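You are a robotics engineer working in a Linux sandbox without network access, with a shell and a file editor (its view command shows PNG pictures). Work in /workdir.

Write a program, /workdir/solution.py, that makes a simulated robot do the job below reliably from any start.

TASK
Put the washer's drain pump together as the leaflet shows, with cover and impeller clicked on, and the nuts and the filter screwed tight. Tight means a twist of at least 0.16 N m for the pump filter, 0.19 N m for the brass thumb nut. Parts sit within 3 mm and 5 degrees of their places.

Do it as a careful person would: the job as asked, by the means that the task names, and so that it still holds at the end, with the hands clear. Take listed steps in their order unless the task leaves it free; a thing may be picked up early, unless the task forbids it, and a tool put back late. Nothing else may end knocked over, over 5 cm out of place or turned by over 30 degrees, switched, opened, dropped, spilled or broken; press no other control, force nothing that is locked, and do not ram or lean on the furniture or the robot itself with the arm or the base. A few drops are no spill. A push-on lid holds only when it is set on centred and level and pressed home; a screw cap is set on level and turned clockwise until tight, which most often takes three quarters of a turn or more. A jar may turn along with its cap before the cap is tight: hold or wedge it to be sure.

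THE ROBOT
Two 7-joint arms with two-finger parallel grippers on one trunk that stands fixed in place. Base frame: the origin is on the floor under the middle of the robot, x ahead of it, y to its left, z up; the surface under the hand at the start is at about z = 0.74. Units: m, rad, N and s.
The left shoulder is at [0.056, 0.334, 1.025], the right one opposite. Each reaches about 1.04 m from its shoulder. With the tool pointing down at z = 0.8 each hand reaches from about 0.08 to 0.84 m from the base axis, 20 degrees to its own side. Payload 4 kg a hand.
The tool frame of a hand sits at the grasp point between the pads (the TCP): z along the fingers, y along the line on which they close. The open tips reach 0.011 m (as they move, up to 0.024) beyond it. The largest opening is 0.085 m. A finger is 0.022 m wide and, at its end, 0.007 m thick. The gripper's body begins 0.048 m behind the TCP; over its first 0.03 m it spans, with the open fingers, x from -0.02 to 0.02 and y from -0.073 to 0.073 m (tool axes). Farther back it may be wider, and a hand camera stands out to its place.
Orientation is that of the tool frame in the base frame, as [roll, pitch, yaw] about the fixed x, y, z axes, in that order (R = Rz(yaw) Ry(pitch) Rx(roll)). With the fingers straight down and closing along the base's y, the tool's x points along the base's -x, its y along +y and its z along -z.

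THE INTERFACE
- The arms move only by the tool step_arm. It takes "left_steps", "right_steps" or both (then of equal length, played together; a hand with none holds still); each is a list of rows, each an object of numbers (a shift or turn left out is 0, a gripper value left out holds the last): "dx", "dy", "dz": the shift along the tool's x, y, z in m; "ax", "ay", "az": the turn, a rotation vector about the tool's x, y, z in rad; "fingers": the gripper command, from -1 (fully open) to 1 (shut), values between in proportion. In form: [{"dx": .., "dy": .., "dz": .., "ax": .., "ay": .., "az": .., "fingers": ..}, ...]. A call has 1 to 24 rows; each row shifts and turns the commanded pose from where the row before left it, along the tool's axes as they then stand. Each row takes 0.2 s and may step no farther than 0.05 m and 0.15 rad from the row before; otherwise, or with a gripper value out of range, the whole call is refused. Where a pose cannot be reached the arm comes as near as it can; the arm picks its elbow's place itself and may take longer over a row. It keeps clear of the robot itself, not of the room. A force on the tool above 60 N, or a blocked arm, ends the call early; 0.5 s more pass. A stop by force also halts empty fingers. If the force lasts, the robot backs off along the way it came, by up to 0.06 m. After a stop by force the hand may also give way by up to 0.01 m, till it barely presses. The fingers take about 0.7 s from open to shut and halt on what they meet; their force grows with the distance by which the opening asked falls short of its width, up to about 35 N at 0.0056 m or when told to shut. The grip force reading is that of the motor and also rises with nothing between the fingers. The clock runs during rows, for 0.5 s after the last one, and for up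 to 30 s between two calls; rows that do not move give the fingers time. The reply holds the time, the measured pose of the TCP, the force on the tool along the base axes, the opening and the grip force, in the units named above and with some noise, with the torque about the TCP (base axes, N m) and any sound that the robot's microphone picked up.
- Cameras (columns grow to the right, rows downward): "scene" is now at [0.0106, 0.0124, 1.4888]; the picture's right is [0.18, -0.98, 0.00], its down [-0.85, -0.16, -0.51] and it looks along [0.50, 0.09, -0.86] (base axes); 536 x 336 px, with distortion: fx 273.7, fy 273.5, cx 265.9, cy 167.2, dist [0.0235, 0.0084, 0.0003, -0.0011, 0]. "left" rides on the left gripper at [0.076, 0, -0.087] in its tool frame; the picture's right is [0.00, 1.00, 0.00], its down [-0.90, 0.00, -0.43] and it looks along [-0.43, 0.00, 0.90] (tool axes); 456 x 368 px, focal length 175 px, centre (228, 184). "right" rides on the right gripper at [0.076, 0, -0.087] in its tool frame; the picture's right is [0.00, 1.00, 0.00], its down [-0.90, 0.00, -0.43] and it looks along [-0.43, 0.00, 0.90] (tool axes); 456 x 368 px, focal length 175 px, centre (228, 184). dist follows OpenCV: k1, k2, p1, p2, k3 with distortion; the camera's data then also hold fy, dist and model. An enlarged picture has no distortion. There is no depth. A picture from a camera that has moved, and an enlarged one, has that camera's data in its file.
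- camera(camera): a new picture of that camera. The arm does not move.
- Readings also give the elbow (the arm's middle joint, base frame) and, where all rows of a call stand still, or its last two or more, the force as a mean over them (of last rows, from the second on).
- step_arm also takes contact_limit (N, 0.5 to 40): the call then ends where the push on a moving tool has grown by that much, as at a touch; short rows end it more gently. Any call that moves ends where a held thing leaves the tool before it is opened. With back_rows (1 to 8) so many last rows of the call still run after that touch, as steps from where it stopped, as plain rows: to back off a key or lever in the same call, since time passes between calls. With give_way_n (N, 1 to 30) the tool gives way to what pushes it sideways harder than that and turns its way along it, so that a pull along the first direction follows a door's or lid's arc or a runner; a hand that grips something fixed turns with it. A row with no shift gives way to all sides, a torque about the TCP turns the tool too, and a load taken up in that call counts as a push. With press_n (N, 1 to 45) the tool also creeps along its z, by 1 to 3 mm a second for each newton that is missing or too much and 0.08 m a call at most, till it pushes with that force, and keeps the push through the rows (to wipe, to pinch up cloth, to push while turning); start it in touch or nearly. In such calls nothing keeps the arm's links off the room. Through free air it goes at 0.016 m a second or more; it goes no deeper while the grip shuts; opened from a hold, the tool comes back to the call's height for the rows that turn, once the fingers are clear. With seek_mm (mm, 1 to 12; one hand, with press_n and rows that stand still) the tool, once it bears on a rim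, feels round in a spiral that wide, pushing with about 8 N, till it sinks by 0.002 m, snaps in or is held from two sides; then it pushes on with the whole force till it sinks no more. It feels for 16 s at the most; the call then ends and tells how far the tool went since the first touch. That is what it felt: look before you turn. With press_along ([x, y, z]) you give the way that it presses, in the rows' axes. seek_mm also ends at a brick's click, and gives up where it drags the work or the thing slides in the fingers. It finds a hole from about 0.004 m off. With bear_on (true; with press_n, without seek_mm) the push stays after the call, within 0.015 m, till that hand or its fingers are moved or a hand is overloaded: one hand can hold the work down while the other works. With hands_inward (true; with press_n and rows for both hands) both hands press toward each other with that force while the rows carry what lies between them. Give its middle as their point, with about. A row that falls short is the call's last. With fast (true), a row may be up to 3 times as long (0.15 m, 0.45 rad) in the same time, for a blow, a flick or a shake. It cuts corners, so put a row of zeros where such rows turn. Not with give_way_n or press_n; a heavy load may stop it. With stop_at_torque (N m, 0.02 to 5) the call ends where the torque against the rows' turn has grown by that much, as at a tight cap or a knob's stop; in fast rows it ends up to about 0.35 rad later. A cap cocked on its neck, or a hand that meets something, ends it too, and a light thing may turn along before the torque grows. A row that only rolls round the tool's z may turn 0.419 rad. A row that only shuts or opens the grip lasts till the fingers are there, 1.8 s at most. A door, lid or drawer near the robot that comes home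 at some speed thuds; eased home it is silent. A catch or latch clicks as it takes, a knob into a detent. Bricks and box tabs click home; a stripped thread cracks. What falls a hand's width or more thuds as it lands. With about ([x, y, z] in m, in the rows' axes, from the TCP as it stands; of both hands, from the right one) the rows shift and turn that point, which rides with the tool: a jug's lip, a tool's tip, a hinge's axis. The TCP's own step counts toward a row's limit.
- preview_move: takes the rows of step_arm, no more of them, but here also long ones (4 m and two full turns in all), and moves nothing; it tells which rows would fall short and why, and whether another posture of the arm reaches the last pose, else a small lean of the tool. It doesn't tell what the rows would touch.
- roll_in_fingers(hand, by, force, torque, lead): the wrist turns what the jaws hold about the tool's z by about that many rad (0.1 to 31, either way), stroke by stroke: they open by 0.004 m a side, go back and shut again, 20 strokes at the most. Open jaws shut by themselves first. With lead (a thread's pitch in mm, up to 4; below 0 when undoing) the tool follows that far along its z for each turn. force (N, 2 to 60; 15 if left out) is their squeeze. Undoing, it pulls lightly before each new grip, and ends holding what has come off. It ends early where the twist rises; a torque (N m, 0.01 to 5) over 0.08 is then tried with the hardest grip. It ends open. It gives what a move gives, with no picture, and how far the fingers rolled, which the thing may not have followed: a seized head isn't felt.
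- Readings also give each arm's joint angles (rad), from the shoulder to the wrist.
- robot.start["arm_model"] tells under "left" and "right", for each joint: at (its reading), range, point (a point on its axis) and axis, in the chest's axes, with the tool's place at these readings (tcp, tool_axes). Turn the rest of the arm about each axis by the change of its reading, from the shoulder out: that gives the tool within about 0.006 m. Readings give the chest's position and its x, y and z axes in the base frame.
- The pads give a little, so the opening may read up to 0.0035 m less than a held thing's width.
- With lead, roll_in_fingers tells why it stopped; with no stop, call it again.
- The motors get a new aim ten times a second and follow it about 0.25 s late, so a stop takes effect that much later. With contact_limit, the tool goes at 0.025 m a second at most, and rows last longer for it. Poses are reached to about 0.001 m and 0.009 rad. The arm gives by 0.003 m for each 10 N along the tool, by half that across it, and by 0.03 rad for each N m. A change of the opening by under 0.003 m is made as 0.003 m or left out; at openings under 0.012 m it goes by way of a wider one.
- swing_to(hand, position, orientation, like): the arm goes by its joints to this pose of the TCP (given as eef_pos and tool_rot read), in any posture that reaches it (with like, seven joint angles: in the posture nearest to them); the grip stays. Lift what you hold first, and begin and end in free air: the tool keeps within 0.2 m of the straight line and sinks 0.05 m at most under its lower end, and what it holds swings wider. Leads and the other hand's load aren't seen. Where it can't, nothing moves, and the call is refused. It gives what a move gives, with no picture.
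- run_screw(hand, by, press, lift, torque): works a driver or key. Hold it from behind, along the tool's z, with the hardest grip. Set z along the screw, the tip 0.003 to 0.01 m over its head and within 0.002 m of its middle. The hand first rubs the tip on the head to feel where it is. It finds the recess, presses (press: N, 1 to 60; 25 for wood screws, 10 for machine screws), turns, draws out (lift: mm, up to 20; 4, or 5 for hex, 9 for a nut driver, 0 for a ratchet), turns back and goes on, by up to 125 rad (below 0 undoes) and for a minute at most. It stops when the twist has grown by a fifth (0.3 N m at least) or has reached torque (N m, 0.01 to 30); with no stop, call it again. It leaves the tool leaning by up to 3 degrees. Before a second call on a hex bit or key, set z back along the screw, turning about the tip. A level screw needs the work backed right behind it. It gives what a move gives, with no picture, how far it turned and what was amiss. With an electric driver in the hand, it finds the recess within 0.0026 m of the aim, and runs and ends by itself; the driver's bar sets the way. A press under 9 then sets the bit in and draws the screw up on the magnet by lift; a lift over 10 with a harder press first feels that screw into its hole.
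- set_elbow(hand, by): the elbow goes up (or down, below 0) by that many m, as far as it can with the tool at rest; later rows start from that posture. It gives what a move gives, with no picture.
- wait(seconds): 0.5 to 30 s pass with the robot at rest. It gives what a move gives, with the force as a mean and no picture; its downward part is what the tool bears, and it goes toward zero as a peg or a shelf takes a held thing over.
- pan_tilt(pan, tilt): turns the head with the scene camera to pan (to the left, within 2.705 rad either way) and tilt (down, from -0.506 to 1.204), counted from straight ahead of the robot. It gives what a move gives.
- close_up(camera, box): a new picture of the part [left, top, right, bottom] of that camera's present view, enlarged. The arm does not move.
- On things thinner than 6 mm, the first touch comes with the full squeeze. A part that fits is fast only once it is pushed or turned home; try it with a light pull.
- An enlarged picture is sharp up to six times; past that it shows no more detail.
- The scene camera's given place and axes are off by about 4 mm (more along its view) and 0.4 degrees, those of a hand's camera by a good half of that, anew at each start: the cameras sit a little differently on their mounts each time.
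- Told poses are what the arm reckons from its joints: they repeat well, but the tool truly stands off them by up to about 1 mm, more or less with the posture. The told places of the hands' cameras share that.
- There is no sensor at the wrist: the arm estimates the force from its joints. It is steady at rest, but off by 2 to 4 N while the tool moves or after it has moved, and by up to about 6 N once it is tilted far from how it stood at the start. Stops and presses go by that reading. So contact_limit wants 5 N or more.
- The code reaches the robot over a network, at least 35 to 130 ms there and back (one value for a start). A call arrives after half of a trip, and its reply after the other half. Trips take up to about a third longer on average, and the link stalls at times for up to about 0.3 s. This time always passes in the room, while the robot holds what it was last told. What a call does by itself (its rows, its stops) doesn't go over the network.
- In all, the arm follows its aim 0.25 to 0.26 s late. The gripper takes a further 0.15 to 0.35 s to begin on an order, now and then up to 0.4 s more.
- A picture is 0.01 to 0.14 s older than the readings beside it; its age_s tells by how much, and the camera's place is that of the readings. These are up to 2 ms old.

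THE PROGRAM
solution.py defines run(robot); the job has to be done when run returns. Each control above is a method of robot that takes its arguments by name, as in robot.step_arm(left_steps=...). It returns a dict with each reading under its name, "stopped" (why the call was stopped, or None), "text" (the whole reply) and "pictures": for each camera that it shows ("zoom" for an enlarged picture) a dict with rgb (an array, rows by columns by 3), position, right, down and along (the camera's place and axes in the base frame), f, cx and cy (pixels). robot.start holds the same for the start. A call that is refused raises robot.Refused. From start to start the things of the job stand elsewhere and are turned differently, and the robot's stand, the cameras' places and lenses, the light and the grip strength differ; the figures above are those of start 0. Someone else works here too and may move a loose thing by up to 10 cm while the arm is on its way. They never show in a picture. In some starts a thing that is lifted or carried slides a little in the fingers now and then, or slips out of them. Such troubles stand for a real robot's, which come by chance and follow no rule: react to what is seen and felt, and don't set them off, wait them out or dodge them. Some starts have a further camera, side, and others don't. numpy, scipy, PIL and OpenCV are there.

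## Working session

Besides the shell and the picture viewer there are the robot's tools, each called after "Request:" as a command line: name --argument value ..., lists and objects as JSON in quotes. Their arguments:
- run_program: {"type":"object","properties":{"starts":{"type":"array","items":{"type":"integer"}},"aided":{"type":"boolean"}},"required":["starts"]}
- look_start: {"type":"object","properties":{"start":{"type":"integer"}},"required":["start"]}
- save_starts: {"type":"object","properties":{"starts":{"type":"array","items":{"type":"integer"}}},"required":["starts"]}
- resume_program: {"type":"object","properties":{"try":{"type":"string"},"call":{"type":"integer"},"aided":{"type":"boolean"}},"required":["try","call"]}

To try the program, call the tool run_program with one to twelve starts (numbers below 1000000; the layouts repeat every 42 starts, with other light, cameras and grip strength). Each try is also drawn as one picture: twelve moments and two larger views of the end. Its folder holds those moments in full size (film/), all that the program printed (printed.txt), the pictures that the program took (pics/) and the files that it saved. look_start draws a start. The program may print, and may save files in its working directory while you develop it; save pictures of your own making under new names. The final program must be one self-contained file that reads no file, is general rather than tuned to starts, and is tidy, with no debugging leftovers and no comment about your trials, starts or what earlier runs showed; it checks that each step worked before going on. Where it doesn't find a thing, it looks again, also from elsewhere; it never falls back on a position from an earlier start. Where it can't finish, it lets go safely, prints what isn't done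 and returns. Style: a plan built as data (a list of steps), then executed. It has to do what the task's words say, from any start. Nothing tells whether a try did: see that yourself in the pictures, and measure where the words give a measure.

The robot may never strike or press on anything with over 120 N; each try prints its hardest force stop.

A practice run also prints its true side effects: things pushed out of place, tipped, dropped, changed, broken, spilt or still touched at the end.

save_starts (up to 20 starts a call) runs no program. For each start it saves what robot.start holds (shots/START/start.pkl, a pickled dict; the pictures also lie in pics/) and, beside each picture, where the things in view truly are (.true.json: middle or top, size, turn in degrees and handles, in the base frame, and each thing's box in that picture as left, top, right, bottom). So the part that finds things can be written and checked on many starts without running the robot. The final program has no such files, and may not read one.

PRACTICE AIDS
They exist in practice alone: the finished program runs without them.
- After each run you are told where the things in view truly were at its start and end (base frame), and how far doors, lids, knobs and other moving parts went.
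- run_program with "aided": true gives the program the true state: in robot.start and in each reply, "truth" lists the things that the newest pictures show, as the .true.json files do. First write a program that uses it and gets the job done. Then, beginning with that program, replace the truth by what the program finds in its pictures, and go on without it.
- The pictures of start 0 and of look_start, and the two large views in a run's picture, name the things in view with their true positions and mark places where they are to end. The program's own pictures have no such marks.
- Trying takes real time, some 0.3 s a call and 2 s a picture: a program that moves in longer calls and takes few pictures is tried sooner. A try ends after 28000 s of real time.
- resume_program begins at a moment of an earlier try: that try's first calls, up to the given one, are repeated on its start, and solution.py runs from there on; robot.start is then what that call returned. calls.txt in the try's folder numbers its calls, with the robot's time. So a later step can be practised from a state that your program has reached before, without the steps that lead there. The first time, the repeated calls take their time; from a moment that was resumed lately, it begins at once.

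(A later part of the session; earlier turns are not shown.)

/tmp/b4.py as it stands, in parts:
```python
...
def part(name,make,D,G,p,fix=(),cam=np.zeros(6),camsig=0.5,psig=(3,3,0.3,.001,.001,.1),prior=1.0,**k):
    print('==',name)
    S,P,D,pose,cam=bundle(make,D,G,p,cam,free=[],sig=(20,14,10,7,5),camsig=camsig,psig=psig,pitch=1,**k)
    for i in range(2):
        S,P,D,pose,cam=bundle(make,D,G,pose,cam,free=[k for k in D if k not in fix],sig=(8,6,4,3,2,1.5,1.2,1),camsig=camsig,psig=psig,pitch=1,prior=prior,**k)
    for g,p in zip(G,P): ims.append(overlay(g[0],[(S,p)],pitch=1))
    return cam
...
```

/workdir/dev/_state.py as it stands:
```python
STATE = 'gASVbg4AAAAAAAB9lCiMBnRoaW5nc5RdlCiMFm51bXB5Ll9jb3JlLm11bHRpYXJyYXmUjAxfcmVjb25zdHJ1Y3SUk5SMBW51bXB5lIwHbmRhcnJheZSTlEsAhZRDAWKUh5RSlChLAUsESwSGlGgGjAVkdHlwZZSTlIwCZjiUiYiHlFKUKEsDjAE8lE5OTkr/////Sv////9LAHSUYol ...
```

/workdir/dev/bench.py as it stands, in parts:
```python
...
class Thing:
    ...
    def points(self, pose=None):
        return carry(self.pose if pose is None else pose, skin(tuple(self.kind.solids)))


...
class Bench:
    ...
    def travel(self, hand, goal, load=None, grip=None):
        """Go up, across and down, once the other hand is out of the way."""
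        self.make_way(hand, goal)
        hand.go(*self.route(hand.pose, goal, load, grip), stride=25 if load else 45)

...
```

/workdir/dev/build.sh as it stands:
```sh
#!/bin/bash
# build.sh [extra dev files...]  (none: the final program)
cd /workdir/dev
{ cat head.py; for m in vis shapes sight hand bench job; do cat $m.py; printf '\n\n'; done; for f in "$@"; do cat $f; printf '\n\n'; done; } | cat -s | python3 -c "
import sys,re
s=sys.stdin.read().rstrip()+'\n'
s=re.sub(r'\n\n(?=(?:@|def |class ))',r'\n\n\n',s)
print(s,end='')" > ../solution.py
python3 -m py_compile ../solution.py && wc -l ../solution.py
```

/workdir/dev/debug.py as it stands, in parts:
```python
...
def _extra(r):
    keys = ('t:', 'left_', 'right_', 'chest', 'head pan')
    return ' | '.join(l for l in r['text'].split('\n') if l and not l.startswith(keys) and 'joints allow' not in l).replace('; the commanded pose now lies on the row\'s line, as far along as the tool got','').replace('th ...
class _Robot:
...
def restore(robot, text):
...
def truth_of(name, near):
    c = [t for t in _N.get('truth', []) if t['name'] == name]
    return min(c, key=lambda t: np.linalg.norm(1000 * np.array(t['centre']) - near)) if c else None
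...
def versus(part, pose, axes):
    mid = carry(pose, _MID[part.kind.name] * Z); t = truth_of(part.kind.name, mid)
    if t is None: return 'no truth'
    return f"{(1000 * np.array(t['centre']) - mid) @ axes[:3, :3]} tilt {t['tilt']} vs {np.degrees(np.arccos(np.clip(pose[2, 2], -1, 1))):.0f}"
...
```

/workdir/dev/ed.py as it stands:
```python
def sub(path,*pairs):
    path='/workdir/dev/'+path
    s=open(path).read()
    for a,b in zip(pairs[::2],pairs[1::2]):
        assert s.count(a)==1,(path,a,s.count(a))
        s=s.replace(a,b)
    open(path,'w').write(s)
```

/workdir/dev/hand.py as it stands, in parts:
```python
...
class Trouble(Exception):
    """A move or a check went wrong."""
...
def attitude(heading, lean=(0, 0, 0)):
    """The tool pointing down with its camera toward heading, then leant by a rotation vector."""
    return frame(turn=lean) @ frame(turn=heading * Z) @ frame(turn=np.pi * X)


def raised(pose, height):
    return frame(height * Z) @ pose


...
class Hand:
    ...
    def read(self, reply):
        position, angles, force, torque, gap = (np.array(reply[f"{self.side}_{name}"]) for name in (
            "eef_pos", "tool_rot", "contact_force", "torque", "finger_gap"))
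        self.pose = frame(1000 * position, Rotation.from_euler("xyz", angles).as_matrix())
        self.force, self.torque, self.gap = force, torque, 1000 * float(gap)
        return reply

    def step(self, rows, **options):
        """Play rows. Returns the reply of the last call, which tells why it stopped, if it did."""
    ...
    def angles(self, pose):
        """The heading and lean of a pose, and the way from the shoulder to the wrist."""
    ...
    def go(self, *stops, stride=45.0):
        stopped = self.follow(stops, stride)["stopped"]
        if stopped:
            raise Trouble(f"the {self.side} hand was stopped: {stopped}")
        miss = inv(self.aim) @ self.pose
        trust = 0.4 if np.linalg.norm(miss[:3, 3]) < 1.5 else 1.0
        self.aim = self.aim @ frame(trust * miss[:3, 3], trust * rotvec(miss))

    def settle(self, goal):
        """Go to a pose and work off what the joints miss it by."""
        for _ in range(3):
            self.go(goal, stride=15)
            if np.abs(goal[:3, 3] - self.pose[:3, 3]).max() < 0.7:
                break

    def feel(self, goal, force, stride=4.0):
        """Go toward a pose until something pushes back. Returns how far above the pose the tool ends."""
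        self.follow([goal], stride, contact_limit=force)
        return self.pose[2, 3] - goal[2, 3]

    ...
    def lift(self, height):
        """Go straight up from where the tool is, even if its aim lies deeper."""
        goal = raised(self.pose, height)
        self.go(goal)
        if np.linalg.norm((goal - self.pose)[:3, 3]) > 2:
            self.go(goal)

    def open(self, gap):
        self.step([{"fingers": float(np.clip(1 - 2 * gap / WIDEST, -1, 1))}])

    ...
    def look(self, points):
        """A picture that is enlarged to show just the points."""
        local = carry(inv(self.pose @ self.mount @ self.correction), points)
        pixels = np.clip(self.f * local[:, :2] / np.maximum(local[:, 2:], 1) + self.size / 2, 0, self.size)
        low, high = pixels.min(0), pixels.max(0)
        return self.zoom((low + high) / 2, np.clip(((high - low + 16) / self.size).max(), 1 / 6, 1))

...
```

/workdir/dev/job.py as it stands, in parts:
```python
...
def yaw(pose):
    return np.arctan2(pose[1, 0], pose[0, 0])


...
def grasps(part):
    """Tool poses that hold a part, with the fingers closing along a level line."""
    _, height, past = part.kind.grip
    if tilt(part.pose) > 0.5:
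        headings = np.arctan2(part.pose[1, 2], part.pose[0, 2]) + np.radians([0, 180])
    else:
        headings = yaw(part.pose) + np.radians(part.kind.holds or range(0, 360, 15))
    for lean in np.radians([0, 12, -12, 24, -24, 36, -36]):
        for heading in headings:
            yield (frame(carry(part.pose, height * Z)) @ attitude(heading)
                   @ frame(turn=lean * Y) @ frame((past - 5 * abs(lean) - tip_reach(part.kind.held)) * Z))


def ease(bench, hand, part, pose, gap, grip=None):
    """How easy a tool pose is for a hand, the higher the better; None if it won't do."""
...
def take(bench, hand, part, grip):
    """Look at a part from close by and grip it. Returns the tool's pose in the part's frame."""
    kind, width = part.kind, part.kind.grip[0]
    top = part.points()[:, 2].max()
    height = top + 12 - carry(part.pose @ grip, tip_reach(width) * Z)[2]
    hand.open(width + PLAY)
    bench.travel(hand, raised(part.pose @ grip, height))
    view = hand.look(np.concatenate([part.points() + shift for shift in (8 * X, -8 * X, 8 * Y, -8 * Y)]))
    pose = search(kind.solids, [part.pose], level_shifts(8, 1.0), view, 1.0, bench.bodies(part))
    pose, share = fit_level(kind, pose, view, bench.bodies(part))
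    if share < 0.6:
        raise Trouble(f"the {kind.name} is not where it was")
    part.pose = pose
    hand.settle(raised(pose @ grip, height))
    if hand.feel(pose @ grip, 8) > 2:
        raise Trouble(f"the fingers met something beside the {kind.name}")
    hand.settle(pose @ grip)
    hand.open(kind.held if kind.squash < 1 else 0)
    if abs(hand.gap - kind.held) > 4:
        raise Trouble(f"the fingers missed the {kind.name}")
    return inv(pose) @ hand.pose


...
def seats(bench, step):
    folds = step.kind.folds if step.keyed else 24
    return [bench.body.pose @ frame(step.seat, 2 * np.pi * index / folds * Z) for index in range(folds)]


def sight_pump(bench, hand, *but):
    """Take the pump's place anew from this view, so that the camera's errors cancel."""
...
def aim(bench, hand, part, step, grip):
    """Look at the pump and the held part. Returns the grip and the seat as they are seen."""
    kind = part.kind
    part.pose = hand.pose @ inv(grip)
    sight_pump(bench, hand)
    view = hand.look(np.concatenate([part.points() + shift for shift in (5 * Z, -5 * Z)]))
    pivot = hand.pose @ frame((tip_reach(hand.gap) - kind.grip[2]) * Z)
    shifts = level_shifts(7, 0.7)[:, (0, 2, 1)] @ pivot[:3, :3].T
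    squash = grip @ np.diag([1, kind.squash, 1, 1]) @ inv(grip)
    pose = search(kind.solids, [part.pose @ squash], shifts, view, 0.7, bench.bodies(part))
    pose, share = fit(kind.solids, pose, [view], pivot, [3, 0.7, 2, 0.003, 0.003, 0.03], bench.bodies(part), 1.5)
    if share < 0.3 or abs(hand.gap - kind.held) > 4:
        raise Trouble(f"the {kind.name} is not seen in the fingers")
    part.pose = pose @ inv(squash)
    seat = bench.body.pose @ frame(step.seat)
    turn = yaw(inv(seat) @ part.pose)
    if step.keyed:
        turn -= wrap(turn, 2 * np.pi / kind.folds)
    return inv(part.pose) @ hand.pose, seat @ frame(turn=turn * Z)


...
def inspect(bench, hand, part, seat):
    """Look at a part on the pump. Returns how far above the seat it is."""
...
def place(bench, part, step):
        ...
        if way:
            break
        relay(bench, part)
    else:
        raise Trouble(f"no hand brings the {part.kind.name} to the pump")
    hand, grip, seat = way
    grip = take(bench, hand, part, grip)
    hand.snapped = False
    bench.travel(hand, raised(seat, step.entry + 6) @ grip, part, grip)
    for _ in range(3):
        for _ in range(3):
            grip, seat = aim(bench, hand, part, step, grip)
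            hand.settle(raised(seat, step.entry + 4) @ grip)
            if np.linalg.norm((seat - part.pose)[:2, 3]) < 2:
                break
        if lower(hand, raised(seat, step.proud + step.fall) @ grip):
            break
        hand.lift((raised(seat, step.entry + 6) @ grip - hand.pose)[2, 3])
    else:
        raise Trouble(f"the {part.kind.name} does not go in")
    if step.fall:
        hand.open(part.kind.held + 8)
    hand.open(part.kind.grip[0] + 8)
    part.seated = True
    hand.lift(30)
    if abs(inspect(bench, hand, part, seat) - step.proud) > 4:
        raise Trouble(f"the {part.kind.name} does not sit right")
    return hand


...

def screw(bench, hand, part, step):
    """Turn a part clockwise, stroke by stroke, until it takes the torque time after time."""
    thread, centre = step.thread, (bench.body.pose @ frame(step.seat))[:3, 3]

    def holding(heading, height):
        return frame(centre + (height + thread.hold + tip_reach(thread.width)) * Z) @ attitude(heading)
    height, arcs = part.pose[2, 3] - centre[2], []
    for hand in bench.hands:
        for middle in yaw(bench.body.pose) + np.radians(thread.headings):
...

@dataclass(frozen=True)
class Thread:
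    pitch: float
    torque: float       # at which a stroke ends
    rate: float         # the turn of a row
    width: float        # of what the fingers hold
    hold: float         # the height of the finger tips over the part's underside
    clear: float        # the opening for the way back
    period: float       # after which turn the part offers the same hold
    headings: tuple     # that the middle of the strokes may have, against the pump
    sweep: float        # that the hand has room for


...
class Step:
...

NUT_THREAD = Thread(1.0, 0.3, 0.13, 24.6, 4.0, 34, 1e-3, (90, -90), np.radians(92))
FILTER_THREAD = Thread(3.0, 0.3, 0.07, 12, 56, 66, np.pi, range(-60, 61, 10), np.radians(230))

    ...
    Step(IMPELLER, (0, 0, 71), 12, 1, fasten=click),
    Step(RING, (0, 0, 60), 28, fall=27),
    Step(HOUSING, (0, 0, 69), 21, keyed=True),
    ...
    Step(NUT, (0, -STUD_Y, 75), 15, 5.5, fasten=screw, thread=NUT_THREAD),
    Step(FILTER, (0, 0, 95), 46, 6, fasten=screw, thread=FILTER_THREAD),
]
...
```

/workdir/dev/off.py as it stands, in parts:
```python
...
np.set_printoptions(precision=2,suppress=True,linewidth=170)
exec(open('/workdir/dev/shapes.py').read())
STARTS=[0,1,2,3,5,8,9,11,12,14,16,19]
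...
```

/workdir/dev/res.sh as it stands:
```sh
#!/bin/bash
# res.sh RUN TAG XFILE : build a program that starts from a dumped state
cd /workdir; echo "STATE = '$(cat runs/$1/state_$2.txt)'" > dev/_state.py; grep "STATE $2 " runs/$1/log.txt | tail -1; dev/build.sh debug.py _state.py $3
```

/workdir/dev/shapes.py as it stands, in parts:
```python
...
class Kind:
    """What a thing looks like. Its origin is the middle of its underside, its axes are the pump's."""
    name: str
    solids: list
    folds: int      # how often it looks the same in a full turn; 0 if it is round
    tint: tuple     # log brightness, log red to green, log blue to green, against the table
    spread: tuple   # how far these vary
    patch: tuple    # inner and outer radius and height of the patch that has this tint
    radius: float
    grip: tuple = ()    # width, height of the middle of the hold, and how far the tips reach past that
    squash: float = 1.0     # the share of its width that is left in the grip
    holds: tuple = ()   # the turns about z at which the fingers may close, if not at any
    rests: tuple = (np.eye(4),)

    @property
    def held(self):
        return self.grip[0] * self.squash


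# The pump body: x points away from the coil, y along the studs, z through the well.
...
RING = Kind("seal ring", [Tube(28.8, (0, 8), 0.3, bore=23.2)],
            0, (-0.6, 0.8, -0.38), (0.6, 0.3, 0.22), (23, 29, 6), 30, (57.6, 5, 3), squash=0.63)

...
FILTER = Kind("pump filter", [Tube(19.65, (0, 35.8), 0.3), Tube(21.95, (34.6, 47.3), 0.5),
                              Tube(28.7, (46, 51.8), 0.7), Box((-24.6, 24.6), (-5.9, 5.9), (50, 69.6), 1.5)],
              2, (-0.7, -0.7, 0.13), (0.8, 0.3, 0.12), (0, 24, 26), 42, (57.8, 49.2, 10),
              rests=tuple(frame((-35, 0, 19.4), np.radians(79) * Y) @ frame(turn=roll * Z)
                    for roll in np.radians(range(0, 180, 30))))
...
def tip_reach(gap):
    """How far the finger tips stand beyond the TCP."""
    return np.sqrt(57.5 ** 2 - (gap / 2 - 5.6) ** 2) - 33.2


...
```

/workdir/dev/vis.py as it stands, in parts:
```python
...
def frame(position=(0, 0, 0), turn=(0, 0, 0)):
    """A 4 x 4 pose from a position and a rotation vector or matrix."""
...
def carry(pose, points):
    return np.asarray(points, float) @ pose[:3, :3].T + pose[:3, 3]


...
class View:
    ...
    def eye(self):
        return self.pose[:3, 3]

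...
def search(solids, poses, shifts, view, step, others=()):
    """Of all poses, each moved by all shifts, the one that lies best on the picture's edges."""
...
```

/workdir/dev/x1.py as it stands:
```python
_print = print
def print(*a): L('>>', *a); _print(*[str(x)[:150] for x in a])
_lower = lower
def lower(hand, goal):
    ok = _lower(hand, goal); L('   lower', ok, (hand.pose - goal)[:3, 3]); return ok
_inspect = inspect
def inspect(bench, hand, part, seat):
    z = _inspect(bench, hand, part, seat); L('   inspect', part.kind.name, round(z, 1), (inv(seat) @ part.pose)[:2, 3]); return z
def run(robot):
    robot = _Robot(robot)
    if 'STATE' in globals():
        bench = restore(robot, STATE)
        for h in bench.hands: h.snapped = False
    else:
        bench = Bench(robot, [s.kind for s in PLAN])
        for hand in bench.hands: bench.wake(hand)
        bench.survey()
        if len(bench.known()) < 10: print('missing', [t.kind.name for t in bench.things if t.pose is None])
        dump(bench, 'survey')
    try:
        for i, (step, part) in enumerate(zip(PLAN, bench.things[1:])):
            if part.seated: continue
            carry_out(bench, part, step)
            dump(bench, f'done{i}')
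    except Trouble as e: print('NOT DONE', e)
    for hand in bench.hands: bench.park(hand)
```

```bash
cd /workdir/runs/023_start3; awk '/^now/{f=1} f' log.txt | cut -c1-110 | awk 'NR<8 || NR%2==0' | head -44; grep -n "stop_at" ../014_start2/log.txt | cut -c1-190 | tail -12
```

```text
now -2.6685292697271734 175.8574274786305 -8.25927554032552
#71 t1036 step_ r n1  p[570.9  21.6 209.3] h-173 f[-1.2 -1.   0.4] tz0.020 g33.9/0 
#72 t1038 step_ r n24  p[570.9  21.6 209.3] h-173 f[-1.  -0.9  0.3] tz0.010 g33.9/0 right hand out of reach, a
#73 t1038 step_ r n11  p[570.   21.7 208.9] h-173 f[-0.8 -1.5  1. ] tz-0.050 g33.9/0 right hand out of reach, 
#74 t1039 step_ r n24 {'contact_limit': 8} p[570.1  21.7 209.1] h-173 f[-0.7 -1.7  1.3] tz-0.050 g33.9/0 right
#75 t1040 step_ r n9 {'contact_limit': 8} p[570.1  21.7 209. ] h-173 f[-0.6 -1.7  0.9] tz-0.040 g33.9/0 right 
#76 t1041 step_ r n1  p[570.1  21.7 209.1] h-173 f[-0.5 -1.5  1. ] tz-0.050 g33.9/0 
#77 t1042 step_ r n24  p[570.1  21.7 209.1] h-173 f[-0.7 -1.4  1.2] tz-0.050 g33.9/0 right hand out of reach, 
#79 t1043 step_ r n24  p[570.1  21.7 209.1] h-173 f[-0.6 -1.7  1.2] tz-0.040 g33.9/0 right hand out of reach, 
#81 t1045 step_ r n1  p[570.1  21.7 209.1] h-173 f[-0.5 -1.6  1.4] tz-0.020 g33.9/0 
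#83 t1048 step_ r n1  p[568.4  20.4 208.3] h-174 f[-0.4 -2.1  0.9] tz-0.090 g33.9/0 
#85 t1050 step_ r n1  p[566.4  19.9 207.5] h-175 f[-0.8 -1.   0.6] tz-0.010 g33.9/0 
#87 t1052 step_ r n1  p[565.2  18.  207.5] h-175 f[ 0.6 -2.2  0.4] tz0.010 g33.9/0 
#89 t1054 step_ r n1  p[564.1  18.  206.1] h-175 f[ 0.6 -2.3  0.1] tz0.000 g33.9/0 
#91 t1056 step_ r n1  p[563.   16.4 206.1] h-176 f[-0.3 -1.5  0.5] tz0.030 g33.9/0 
BASE [-2, -10, -9, -2, -1, -1, 1, 1, 0, 3, 3, 9]
#94 t1060 step_ r n1  p[564.8  15.9 204.8] h-177 f[ 0.1 -1.3 -0.5] tz0.100 g0.0/24 
#96 t1062 step_ r n1  p[563.4  13.2 205. ] h-177 f[ 0.4 -0.9  0.2] tz0.230 g0.0/24 
#98 t1064 step_ r n1  p[562.5  11.6 204.2] h-178 f[-0.6 -1.3  0.9] tz0.180 g0.0/24 
#100 t1067 step_ r n1  p[560.6   9.8 204.1] h-179 f[-0.8 -1.1  0.7] tz0.110 g0.0/23 
#102 t1069 step_ r n1  p[559.8   7.2 203.7] h-180 f[ 0.3 -1.3  0.7] tz-0.060 g0.0/24 
#104 t1071 step_ r n1  p[558.2   5.5 203.2] h180 f[ 0.1 -1.2 -0.2] tz0.150 g0.0/24 
#106 t1073 step_ r n1  p[556.6   3.6 203.1] h179 f[-0.6 -1.4 -0.5] tz0.030 g0.0/24 
#108 t1075 step_ r n1  p[555.4   1.7 202.7] h178 f[-0.8 -1.5 -0.2] tz-0.080 g0.0/24 
#110 t1077 step_ r n1  p[553.7   1.5 201.1] h178 f[-0.4 -1.2 -0.4] tz0.120 g0.0/24 
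#112 t1079 step_ r n1  p[551.9   0.2 200.9] h177 f[-0.8 -0.8 -0.7] tz-0.050 g0.0/24 
#114 t1080 step_ r n1  p[550.8   1.  199.9] h177 f[-0.7 -1.1  0. ] tz0.070 g0.0/24 
#116 t1082 step_ r n1  p[549.4   0.4 198.4] h177 f[-1.7 -2.  -0.5] tz-0.050 g0.0/24 
#118 t1084 step_ r n1  p[548.5   0.1 198.3] h177 f[-0.5 -1.3 -0.7] tz-0.050 g0.0/24 
#120 t1085 step_ r n1  p[546.    1.3 196.5] h177 f[ 0.  -0.8 -0.4] tz0.010 g0.0/24 
#122 t1087 step_ r n1  p[545.1   1.1 195.2] h177 f[ 0.2 -0.9 -0.4] tz0.070 g0.0/24 
GRIP [10, 22, 23, 20, 18, 12, 11, -6, -6, 14, 15, 4, 3, -10, -8, -7, 12, 9, -5, -5, 7, 5, -5, -5, -5, 8, 1, 2,
#125 t1090 step_ r n1  p[542.9   2.  194.2] h177 f[-0.2 -0.6  0.2] tz0.180 g33.9/0 
#127 t1091 step_ r n1  p[541.7   2.2 192.8] h177 f[ 0.  -0.7 -0.1] tz0.090 g33.9/0 
#129 t1093 step_ r n1  p[539.2   2.4 191.9] h177 f[-0.2 -0.1  0. ] tz0.190 g33.9/0 
#131 t1095 step_ r n1  p[538.3   3.4 190.9] h177 f[-0.3 -0.1  0.4] tz0.230 g33.9/0 
BASE [18, 12, 9, 13, 19, 17, 23, 7]
#134 t1103 step_ r n24  p[533.  -10.2 243.4] h52 f[-0.8 -0.7  0.1] tz-0.140 g33.9/0 
24:#24 t555 step_ l n12 {'stop_at_torque': 0.3} p[650.1  87.2 103.3] h-135 f[ 1.1 -0.6  1.6] tz0.000 g25.0/38 
28:#28 t565 step_ l n12 {'stop_at_torque': 0.3} p[649.7  86.9 103.4] h-134 f[ 2.6 -0.7  0.9] tz0.170 g25.0/39 
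32:#32 t573 step_ l n12 {'stop_at_torque': 0.3} p[649.9  87.2 103.2] h-135 f[ 3.6 -1.1  0.5] tz0.030 g25.0/39 
37:#37 t582 step_ l n12 {'stop_at_torque': 0.3} p[650.   87.1 103.5] h-135 f[ 1.  -0.1  0.2] tz-0.010 g25.0/39 
41:#41 t591 step_ l n12 {'stop_at_torque': 0.3} p[649.6  86.8 103.4] h-134 f[1.7 0.8 0. ] tz0.110 g24.6/39 
45:#45 t597 step_ l n12 {'stop_at_torque': 0.3} p[649.   87.1 103.5] h-58 f[0.1 0.2 1. ] tz-0.150 g24.2/39 stopped in row 3 (left hand): the torque grew by the amount asked
50:#50 t603 step_ l n12 {'stop_at_torque': 0.3} p[648.9  87.3 103.7] h-61 f[-2.  -0.1  1.8] tz-0.020 g24.6/39 stopped in row 9 (left hand): the torque grew by the amount asked
55:#55 t610 step_ l n12 {'stop_at_torque': 0.4} p[649.1  87.2 103.6] h-72 f[-2.1  0.2  0.6] tz0.270 g25.0/39 
60:#60 t618 step_ l n12 {'stop_at_torque': 0.5} p[649.   87.4 103.6] h-72 f[-1.9  0.8  0.5] tz0.270 g25.0/39 
65:#65 t626 step_ l n12 {'stop_at_torque': 0.7} p[648.9  87.7 103.7] h-72 f[-0.7 -0.3  0.2] tz0.310 g25.0/39 
70:#70 t633 step_ l n12 {'stop_at_torque': 1.0} p[649.   87.9 103.6] h-72 f[-1.   0.2  1.2] tz0.220 g25.0/38 
75:#75 t640 step_ l n12 {'stop_at_torque': 1.5} p[649.   87.7 103.2] h-72 f[-1.6  1.1  1.7] tz0.340 g25.0/40 
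```

```bash
cd /workdir
cd runs; cat > /tmp/tw.py <<'E'
import sys,re
for f in sys.argv[1:]:
    L=[l for l in open(f) if l.startswith('#')]; out=[]
    for a,b in zip(L,L[1:]):
        if 'stop_at' in a:
            t=lambda l: float(re.search(r'tz(\S+)',l)[1])
            out.append(f"{100*(t(a)-t(b)):.0f}{'*' if 'stopped' in a else ''}")
    print(f, ' '.join(out))
E
python3 /tmp/tw.py 014_start2/log.txt 019_start[123]/log.txt; sed -n 40,62p 014_start2/log.txt | cut -c1-140
```

```text
014_start2/log.txt 7 -4 9 -1 -1 -1 5 4 2 8 -22* -12* 26 26 27 27 26
019_start1/log.txt 3 4 8 1 -8 4 -4 -5 -2 6 8 4 8 -1 -5 -2 6 -3 1 1 2 5 1 -22* -25* 24 -10* -14* -7* 1 -7 9 -5 -6 -3 3 8 -2 7 -11 8 8 3 3 7 2 -9 1 4 3 13 -8 2 -30* -8* -21*
019_start2/log.txt 4 9 -4 3 6 2 3 -1 -6 -4 4 -2 6 14 1 2 4 3 -1 -3 1 0 -6 6* -16* -18* -18* 7 3 9 5 4 10 -1 3 0 -7 -7 -3 2 9 5 4 3 8 0 1 -7 -11 7 11 -22* -2* -6*
019_start3/log.txt 1 8 -12 3 5 1 16 2 1 -2 1 -6 2 4 3 3 0 3 2 7 3 7 -8 14 -24* 6 -11* -12* -7* 2 5 5 2 2 1 5 3 13 2 3 -1 -1 10 2 2 0 4 1 13 4 0* 5 -4 -20* -18* -6* -3*
#40 t587 step_ l n1  p[648.6  87.5 103.7] h-45 f[-0.8 -0.3 -0.3] tz-0.070 g25.0/39 
#41 t591 step_ l n12 {'stop_at_torque': 0.3} p[649.6  86.8 103.4] h-134 f[1.7 0.8 0. ] tz0.110 g24.6/39 
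#42 t592 step_ l n1  p[648.7  86.9 103.3] h-134 f[ 0.   1.3 -1.3] tz0.030 g34.3/0 
#43 t595 step_ l n12  p[649.   87.1 103.3] h-45 f[-0.3 -1.2  0.6] tz-0.010 g34.3/0 
#44 t596 step_ l n1  p[648.9  86.9 103.6] h-45 f[-0.4 -1.5  0.9] tz-0.060 g24.6/38 
#45 t597 step_ l n12 {'stop_at_torque': 0.3} p[649.   87.1 103.5] h-58 f[0.1 0.2 1. ] tz-0.150 g24.2/39 stopped in row 3 (left hand): the to
#46 t598 step_ l n1  p[649.   87.1 103.5] h-58 f[ 0.3 -0.1  1. ] tz0.070 g34.3/0 
#47 t599 step_ l n2  p[649.1  87.2 103.5] h-45 f[-0.4 -0.4 -0.1] tz0.100 g34.3/0 
>> 10 0.3 h-58 dt-0.09 g24.2 ft hand): the torque grew by the amount asked (array([650.,  87.,  82.]), -103.0)
#49 t601 step_ l n1  p[648.8  87.  103.7] h-45 f[-0.8 -0.7  0.5] tz0.220 g25.0/39 
#50 t603 step_ l n12 {'stop_at_torque': 0.3} p[648.9  87.3 103.7] h-61 f[-2.  -0.1  1.8] tz-0.020 g24.6/39 stopped in row 9 (left hand): the
#51 t604 step_ l n1  p[648.9  87.3 103.7] h-61 f[-1.6 -0.3  0.9] tz0.100 g34.3/0 
#52 t605 step_ l n2  p[648.9  86.9 103.5] h-45 f[-0.9  0.5  0.4] tz0.060 g34.3/0 
>> 11 0.3 h-61 dt-0.24 g24.6 ft hand): the torque grew by the amount asked (array([650.,  87.,  82.]), -104.0)
#54 t607 step_ l n1  p[648.9  87.  103.7] h-45 f[-1.1  0.8  0.9] tz0.160 g25.0/39 
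#55 t610 step_ l n12 {'stop_at_torque': 0.4} p[649.1  87.2 103.6] h-72 f[-2.1  0.2  0.6] tz0.270 g25.0/39 
#56 t612 step_ l n1  p[649.1  87.2 103.6] h-73 f[-1.4  0.4  0.1] tz0.010 g33.5/0 
#57 t613 step_ l n4  p[648.8  86.5 103.7] h-45 f[0.5 1.2 0.7] tz-0.010 g33.5/0 
>> 12 0.4 h-72 dt0.11 g25.0  (array([650.,  87.,  82.]), -107.0)
#59 t614 step_ l n1  p[648.7  87.3 103.7] h-45 f[-0.7  0.8  1.5] tz0.050 g25.0/39 
#60 t618 step_ l n12 {'stop_at_torque': 0.5} p[649.   87.4 103.6] h-72 f[-1.9  0.8  0.5] tz0.270 g25.0/39 
#61 t619 step_ l n1  p[649.   87.4 103.6] h-72 f[-1.2  0.7 -0.6] tz0.010 g33.5/0 
#62 t621 step_ l n4  p[648.6  87.2 103.5] h-45 f[-0.2 -0.2  1.1] tz-0.020 g33.5/0 
```

```bash
cd /workdir
cd dev; cat > x4.py <<'E'
def yaw_of(hand, part):
    hand.look(part.points()); t = truth_of(part.kind.name, part.pose[:3, 3]); return t and (t['yaw'], t['centre'][2])
def run(robot):
    robot = _Robot(robot)
    bench = restore(robot, STATE)
    for h in bench.hands: h.read(robot.start); h.aim = h.pose; h.snapped = False
    hand = bench.hands[1]; part = bench.things[9]
    seat = bench.body.pose @ frame((0, 0, 103))
    hand.open(66); hand.lift(30); part.seated = True; part.pose = seat
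    nut = bench.things[8]; c = np.array([599.3, -46.0])
    def at(h, tip): return frame((c[0], c[1], 740 + 75 + tip + tip_reach(24.6))) @ attitude(np.radians(h))
    hand.open(34); bench.travel(hand, raised(at(-60, 4), 25)); hand.feel(at(-60, 4), 8)
    L('YAW', yaw_of(hand, nut))
    def trial(tag, tip, rows, **k):
        hand.settle(at(-60, tip)); hand.open(0); a = hand.torque[2]
        hand.step(rows, **k); b = hand.torque[2]; g = hand.gap
        hand.open(34); L('TRIAL', tag, 'twist', round(b - hand.torque[2], 2), 'grew', round(b - a, 2), g, yaw_of(hand, nut))
    trial('slow', 4, [{'az': 0.02}] * 12)
    trial('slow', 4, [{'az': 0.02}] * 24)
    trial('mid', 4, [{'az': 0.06}] * 8)
    trial('quick', 4, [{'az': 0.14}] * 4)
    trial('roll', 4, [{'az': 0.4}] * 2)
    trial('deep', 1.5, [{'az': 0.06}] * 8)
    trial('shallow', 7, [{'az': 0.06}] * 8)
    hand.settle(at(-75, 4))
    r = robot.roll_in_fingers(hand='right', by=0.4, force=60, torque=0.3, lead=1); hand.read(r); L('ROLL', _extra(r)); hand.aim = hand.pose
    L('YAW', yaw_of(hand, nut))
    hand.open(34); hand.lift(60)
E
./res.sh 019_start3 done7 x4.py
```

```text
STATE done7 after call 543
1213 ../solution.py
```

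Request:
resume_program --try "019_start3" --call 558 --aided true

```text
start 3: the program ran to its end; ended at 1024 s after 50 calls; force stops 0; side effects: none; picture: runs/024_start3/film.png
truly, at the start (base frame, m): magnet rotor middle [0.425, -0.079, 0.767], turned -108.0 degrees; shaft guide middle [0.348, 0.176, 0.748], turned -26.0 degrees; seal ring middle [0.65, 0.253, 0.744], turned 101.0 degrees; pump housing middle [0.643, -0.211, 0.776], turned -83.0 degrees; coil cover middle [0.624, 0.365, 0.751], turned 136.0 degrees; impeller middle [0.713, 0.078, 0.748], turned -163.0 degrees; pump filter middle [0.453, -0.238, 0.766], turned -147.0 degrees; brass thumb nut middle [0.674, -0.01, 0.747], turned 115.0 degrees; brass thumb nut middle [0.434, 0.026, 0.747], turned -147.0 degrees
truly, at the end (base frame, m): seal ring middle [0.6, 0.019, 0.804], turned 131.0 degrees; pump housing middle [0.6, 0.021, 0.845], turned -91.0 degrees; coil cover middle [0.544, 0.02, 0.777], turned 90.0 degrees; pump filter middle [0.6, 0.021, 0.878], turned -149.0 degrees; brass thumb nut middle [0.6, 0.087, 0.822], turned -162.0 degrees; brass thumb nut middle [0.6, -0.047, 0.822], turned -114.0 degrees; drain pump leaflet middle [0.872, 0.022, 0.873], turned -94.0 degrees
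```

```bash
cd /workdir/runs/024_start3; grep "TRIAL\|YAW\|ROLL\|crack\|roll_" log.txt | cut -c1-420
```

```text
YAW (-97.0, 0.822)
TRIAL slow twist 0.25 grew 0.08 24.8 (-108.0, 0.822)
TRIAL slow twist 0.11 grew 0.31 24.8 (-112.0, 0.822)
TRIAL mid twist 0.16 grew 0.3 24.8 (-112.0, 0.822)
TRIAL quick twist -0.1 grew 0.13 24.299999999999997 (-112.0, 0.822)
TRIAL roll twist 0.26 grew 0.27 24.8 (-113.0, 0.822)
TRIAL deep twist 0.11 grew 0.14 24.8 (-113.0, 0.822)
TRIAL shallow twist 0.18 grew 0.33 24.8 (-113.0, 0.822)
#47 t1021 roll_ r n0 {'hand': 'right', 'by': 0.4, 'force': 60, 'torque': 0.3, 'lead': 1} p[599.5 -46.1 102.9] h-98 f[ 0.9 -1.   2. ] tz-0.020 g37.1/0 fingers rolled: 0.401 | strokes: 1
ROLL fingers rolled: 0.401 | strokes: 1
YAW (-114.0, 0.822)
```

```bash
cd /workdir
cd dev; cat > x4.py <<'E'
def yaw_of(hand, part):
    hand.look(part.points()); t = truth_of(part.kind.name, part.pose[:3, 3]); return t and (t['yaw'], t['centre'][2])
def run(robot):
    robot = _Robot(robot)
    bench = restore(robot, STATE)
    for h in bench.hands: h.read(robot.start); h.aim = h.pose; h.snapped = False
    hand = bench.hands[1]; part = bench.things[9]
    seat = bench.body.pose @ frame((0, 0, 103))
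    hand.open(66); hand.lift(30); part.seated = True; part.pose = seat
    nut = bench.things[8]; c = np.array([599.3, -46.0])
    def at(h, tip): return frame((c[0], c[1], 740 + 75 + tip + tip_reach(24.6))) @ attitude(np.radians(h))
    hand.open(34); bench.travel(hand, raised(at(-90, 4), 25)); hand.feel(at(-90, 4), 8)
    hand.open(0); hand.step([{'az': -0.06}] * 12); hand.open(34); L('YAW', yaw_of(hand, nut))
    for i in range(12):
        hand.open(0); hand.step([{'az': 0.035}] * 3); b = hand.torque[2]
        hand.open(34); L('NUT twist', round(b - hand.torque[2], 2), yaw_of(hand, nut))
    hand.lift(60)
    centre = np.array([599, 21.5, seat[2, 3]])
    def holding(heading, height): return frame(centre + (height + 56 + tip_reach(12)) * Z) @ attitude(heading)
    heading = np.radians(31); first = np.radians(160); z = 0
    hand.open(66); bench.travel(hand, holding(heading, 25)); hand.feel(holding(heading, 0), 8)
    for k in range(30):
        if heading < np.radians(-30):
            heading += np.pi; hand.open(66); hand.settle(holding(heading, z))
        hand.open(0)
        rows = [{'az': 0.07, 'dz': 0.004 * 0.07 / 2 / np.pi}] * (10 if k < 5 else 3)
        r = hand.step(rows, stop_at_torque=0.5); b = hand.torque[2]
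        now = hand.angles(hand.pose)[0]; z -= 4 * (heading - now) / 2 / np.pi; heading = now
        hand.open(20); tw = b - hand.torque[2]; L('FILTER twist', round(tw, 2), round(np.degrees(heading)), round(z, 1), r['stopped'], yaw_of(hand, part) if k > 3 else '')
        if tw > 0.25 or r['stopped']: break
    hand.open(66); hand.lift(30)
E
./res.sh 019_start3 done7 x4.py
```

```text
STATE done7 after call 543
1216 ../solution.py
```

Request:
resume_program --try "019_start3" --call 558 --aided true

```text
start 3: the program ran to its end; ended at 1180 s after 188 calls; force stops 0; side effects: none; picture: runs/025_start3/film.png
truly, at the start (base frame, m): magnet rotor middle [0.425, -0.079, 0.767], turned -108.0 degrees; shaft guide middle [0.348, 0.176, 0.748], turned -26.0 degrees; seal ring middle [0.65, 0.253, 0.744], turned 101.0 degrees; pump housing middle [0.643, -0.211, 0.776], turned -83.0 degrees; coil cover middle [0.624, 0.365, 0.751], turned 136.0 degrees; impeller middle [0.713, 0.078, 0.748], turned -163.0 degrees; pump filter middle [0.453, -0.238, 0.766], turned -147.0 degrees; brass thumb nut middle [0.674, -0.01, 0.747], turned 115.0 degrees; brass thumb nut middle [0.434, 0.026, 0.747], turned -147.0 degrees
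truly, at the end (base frame, m): pump housing middle [0.6, 0.021, 0.845], turned -91.0 degrees; coil cover middle [0.544, 0.02, 0.777], turned 90.0 degrees; pump filter middle [0.6, 0.021, 0.873], turned 70.0 degrees; brass thumb nut middle [0.6, 0.087, 0.822], turned -162.0 degrees; brass thumb nut middle [0.6, -0.047, 0.822], turned -108.0 degrees; drain pump leaflet middle [0.872, 0.022, 0.873], turned -94.0 degrees
```

```bash
cd /workdir/runs/025_start3; grep "NUT\|YAW\|FILTER\|crack\|reach" log.txt | cut -c1-150
```

```text
YAW (-56.0, 0.822)
NUT twist 0.0 (-62.0, 0.822)
NUT twist -0.02 (-68.0, 0.822)
NUT twist -0.02 (-74.0, 0.822)
NUT twist 0.02 (-80.0, 0.822)
NUT twist 0.03 (-86.0, 0.822)
NUT twist 0.06 (-92.0, 0.822)
NUT twist 0.08 (-98.0, 0.822)
NUT twist 0.18 (-104.0, 0.822)
NUT twist 0.4 (-108.0, 0.822)
NUT twist 0.19 (-108.0, 0.822)
NUT twist 0.13 (-108.0, 0.822)
NUT twist 0.09 (-108.0, 0.822)
FILTER twist 0.16 -9 -0.4 None 
FILTER twist 0.09 -49 -0.9 None 
FILTER twist -0.01 91 -1.3 None 
FILTER twist 0.0 51 -1.8 None 
FILTER twist 0.13 10 -2.2 None (10.0, 0.876)
FILTER twist 0.02 -1 -2.4 None (-2.0, 0.876)
FILTER twist -0.01 -14 -2.5 None (-14.0, 0.876)
FILTER twist 0.01 -26 -2.6 None (-26.0, 0.876)
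FILTER twist 0.0 -38 -2.8 None (-38.0, 0.876)
FILTER twist -0.03 130 -2.9 None (-50.0, 0.875)
FILTER twist 0.04 119 -3.0 None (-61.0, 0.875)
FILTER twist 0.05 107 -3.2 None (-73.0, 0.875)
FILTER twist 0.05 94 -3.3 None (-86.0, 0.875)
FILTER twist 0.05 83 -3.4 None (-98.0, 0.875)
FILTER twist 0.03 70 -3.6 None (-110.0, 0.875)
FILTER twist 0.01 58 -3.7 None (-122.0, 0.875)
FILTER twist 0.02 46 -3.8 None (-134.0, 0.874)
FILTER twist 0.02 34 -4.0 None (-146.0, 0.874)
FILTER twist -0.16 22 -4.1 None (-158.0, 0.874)
FILTER twist 0.02 10 -4.2 None (-170.0, 0.874)
FILTER twist 0.0 -2 -4.4 None (178.0, 0.874)
FILTER twist -0.01 -14 -4.5 None (166.0, 0.874)
FILTER twist 0.01 -26 -4.6 None (154.0, 0.874)
FILTER twist 0.01 -38 -4.8 None (142.0, 0.873)
FILTER twist 0.04 130 -4.9 None (130.0, 0.873)
FILTER twist 0.06 118 -5.0 None (118.0, 0.873)
FILTER twist -0.04 106 -5.2 None (106.0, 0.873)
FILTER twist 0.0 94 -5.3 None (94.0, 0.873)
FILTER twist -0.03 82 -5.4 None (82.0, 0.873)
FILTER twist 0.01 70 -5.6 None (70.0, 0.873)
```

```bash
cd /workdir
cd dev; python3 - <<'E'
exec(open('/workdir/dev/ed.py').read())
sub('shapes.py', '''    squash: float = 1.0     # the share of its width that is left in the grip
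''', '''    aside: float = 0.0  # how far from its axis it is held
''', '(57.6, 5, 3), squash=0.63)', '(8, 6, 2.7), aside=24.8)',
'''
    @property
    def held(self):
        return self.grip[0] * self.squash
''', '')
s = open('job.py').read()
a, b = s.index('def screw('), s.index('@dataclass(frozen=True)\nclass Thread')
s = s[:a] + '''def bed(bench, hand, part, step):
    """Nudge a ring toward the middle, from changing sides, until it lies flat."""
    seat = bench.body.pose @ frame(step.seat)
    outward = hand.angles(hand.pose)[2]
    for turn in np.radians([-45, 45, 0, 90]):
        if np.linalg.norm((part.pose - seat)[:3, 3]) < 1.5:
            return
        beside = frame(carry(seat, (tip_reach(55) + 2) * Z)) @ attitude(np.arctan2(outward[1], outward[0]) + turn)
        hand.open(72)
        hand.settle(raised(beside, 35))
        hand.feel(beside, 6)
        hand.open(55)
        hand.open(72)
        hand.lift(30)
        inspect(bench, hand, part, seat)
    if (part.pose - seat)[2, 3] > 2.5:
        raise Trouble(f"the {part.kind.name} does not lie flat")


def stroke(hand, thread, angle, guarded):
    """Grip, turn clockwise and let go. Returns the twist that the fingers were left with, and whether it ended early."""
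    hand.open(0)
    if abs(hand.gap - thread.width) > 4:
        raise Trouble("the fingers missed what they were to turn")
    count = max(3, int(angle / thread.rate))
    row = {"az": angle / count, "dz": thread.pitch * angle / count / (2000 * np.pi)}
    stopped = hand.step([row] * count, **({"stop_at_torque": 0.3} if guarded else {}))["stopped"]
    loaded = hand.torque[2]
    hand.open(thread.width + 9)
    return loaded - hand.torque[2], bool(stopped)


def screw(bench, hand, part, step):
    """Run a part down in long strokes and tighten it in short ones."""
    thread = step.thread
    seat = bench.body.pose @ frame(step.seat)

    def holding(heading, height):
        return frame(seat[:3, 3] + (height + thread.hold + tip_reach(thread.width)) * Z) @ attitude(heading)
    height, arcs = (part.pose - seat)[2, 3], []
    for hand in bench.hands:
        for middle in yaw(seat) + np.radians(thread.headings):
            eases = [ease(bench, hand, part, holding(middle + share * thread.sweep, height), thread.clear)
                     for share in (-0.5, 0, 0.5)]
            if None not in eases:
                arcs.append((min(eases), hand, hand.angles(holding(middle, height))[0]))
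    if not arcs:
        raise Trouble(f"no hand can turn the {part.kind.name}")
    _, hand, middle = max(arcs, key=lambda arc: arc[0])
    first, last = middle + thread.sweep / 2, middle - thread.sweep / 2
    hand.open(thread.clear)
    bench.travel(hand, holding(middle, height + 30))
    sight_pump(bench, hand)
    seat = bench.body.pose @ frame(step.seat)
    height = min(height + inspect(bench, hand, part, raised(seat, height)), step.proud)
    heading = first - (first - yaw(part.pose)) % thread.period
    hand.go(holding(heading, height + 30))
    if hand.feel(holding(heading, height), 8) > 3:
        raise Trouble(f"the fingers met something beside the {part.kind.name}")
    # A stop by torque springs back and slackens the thread, so only the short strokes, which have none, count.
    gentle, twists, turned = 0, [], 0.0
    while sum(sorted(twists)[-2:]) < 2 * (thread.tight + 0.06) or len(twists) < 2:
        if turned > 2 * np.pi * (step.proud / thread.pitch + 2.5):
            raise Trouble(f"the {part.kind.name} does not get tight")
        if heading - last < (0.2 if gentle else 0.7):
            heading = first - (first - heading) % thread.period
            hand.open(thread.clear)
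        hand.settle(holding(heading, height))
        twist, stopped = stroke(hand, thread, 0.1 if gentle else min(heading - last, 24 * thread.rate), not gentle)
        twists = twists + [twist] if gentle else []
        gentle = 6 if stopped or twist > 0.15 else max(0, gentle - 1)
        angle = heading - hand.angles(hand.pose)[0]
        heading, turned = heading - angle, turned + max(angle, 0.2)
        height = max(0.0, height - thread.pitch * angle / (2 * np.pi))
    hand.open(thread.clear)
    hand.lift(30)
    left = inspect(bench, hand, part, seat)
    print(part.kind.name, np.round(100 * np.array(twists)), 'turns', round(turned / 2 / np.pi, 2), 'left', round(left, 1))


''' + s[b:]
open('job.py', 'w').write(s)
sub('job.py', '''            yield (frame(carry(part.pose, height * Z)) @ attitude(heading)
                   @ frame(turn=lean * Y) @ frame((past - 5 * abs(lean) - tip_reach(part.kind.held)) * Z))''',
'''            yield (frame(carry(part.pose, height * Z)) @ attitude(heading) @ frame(turn=lean * Y)
                   @ frame((0, part.kind.aside, past - 5 * abs(lean) - tip_reach(width))))''',
"    _, height, past = part.kind.grip\n", "    width, height, past = part.kind.grip\n",
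'''    hand.open(kind.held if kind.squash < 1 else 0)
    if abs(hand.gap - kind.held) > 4:
''', '''    hand.open(0)
    if abs(hand.gap - width) > 4:
''',
'''    squash = grip @ np.diag([1, kind.squash, 1, 1]) @ inv(grip)
    pose = search(kind.solids, [part.pose @ squash], shifts''', '''    pose = search(kind.solids, [part.pose], shifts''',
"abs(hand.gap - kind.held) > 4:\n        raise Trouble(f\"the {kind.name} is not seen", "abs(hand.gap - kind.grip[0]) > 4:\n        raise Trouble(f\"the {kind.name} is not seen",
"    part.pose = pose @ inv(squash)\n", "    part.pose = pose\n",
"    if step.fall:\n        hand.open(part.kind.held + 8)\n", "",
"    return [bench.body.pose @ frame(step.seat, 2 * np.pi * index / folds * Z) for index in range(folds)]",
"    return [raised(bench.body.pose, step.proud + step.fall) @ frame(step.seat, 2 * np.pi * index / folds * Z)\n            for index in range(folds)]",
"    bench.travel(hand, raised(seat, step.entry + 6) @ grip, part, grip)", "    bench.travel(hand, raised(seat, step.entry + 6 - step.proud - step.fall) @ grip, part, grip)",
"- step.proud) > 4:", "- step.proud) > 5.5:",
"    torque: float       # at which a stroke ends\n", "    tight: float        # the twist that it needs\n",
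"Thread(1.0, 0.3, 0.13,", "Thread(1.0, 0.19, 0.13,", "Thread(3.0, 0.3, 0.07,", "Thread(3.8, 0.16, 0.1,",
"Step(RING, (0, 0, 60), 28, fall=27),", "Step(RING, (0, 0, 60), 28, fall=25, fasten=bed),",
"Step(FILTER, (0, 0, 95), 46, 6,", "Step(FILTER, (0, 0, 95), 46, 8.5,",
)
sub('debug.py', "    z = _inspect(bench, hand, part, seat); L('   inspect', part.kind.name, round(z, 1), (inv(seat) @ part.pose)[:2, 3]); return z",
"    z = _inspect(bench, hand, part, seat); L('   inspect', part.kind.name, round(z, 1), (inv(seat) @ part.pose)[:2, 3], 'true-fit', versus(part, part.pose, np.eye(4)), (truth_of(part.kind.name, part.pose[:3, 3]) or {}).get('yaw')); return z")
E
./build.sh debug.py x1.py
```

```text
1241 ../solution.pyTraceback (most recent call last):
  File "<stdin>", line 118, in <module>
  File "<string>", line 5, in sub
AssertionError: ('/workdir/dev/debug.py', "    z = _inspect(bench, hand, part, seat); L('   inspect', part.kind.name, round(z, 1), (inv(seat) @ part.pose)[:2, 3]); return z", 0)
```

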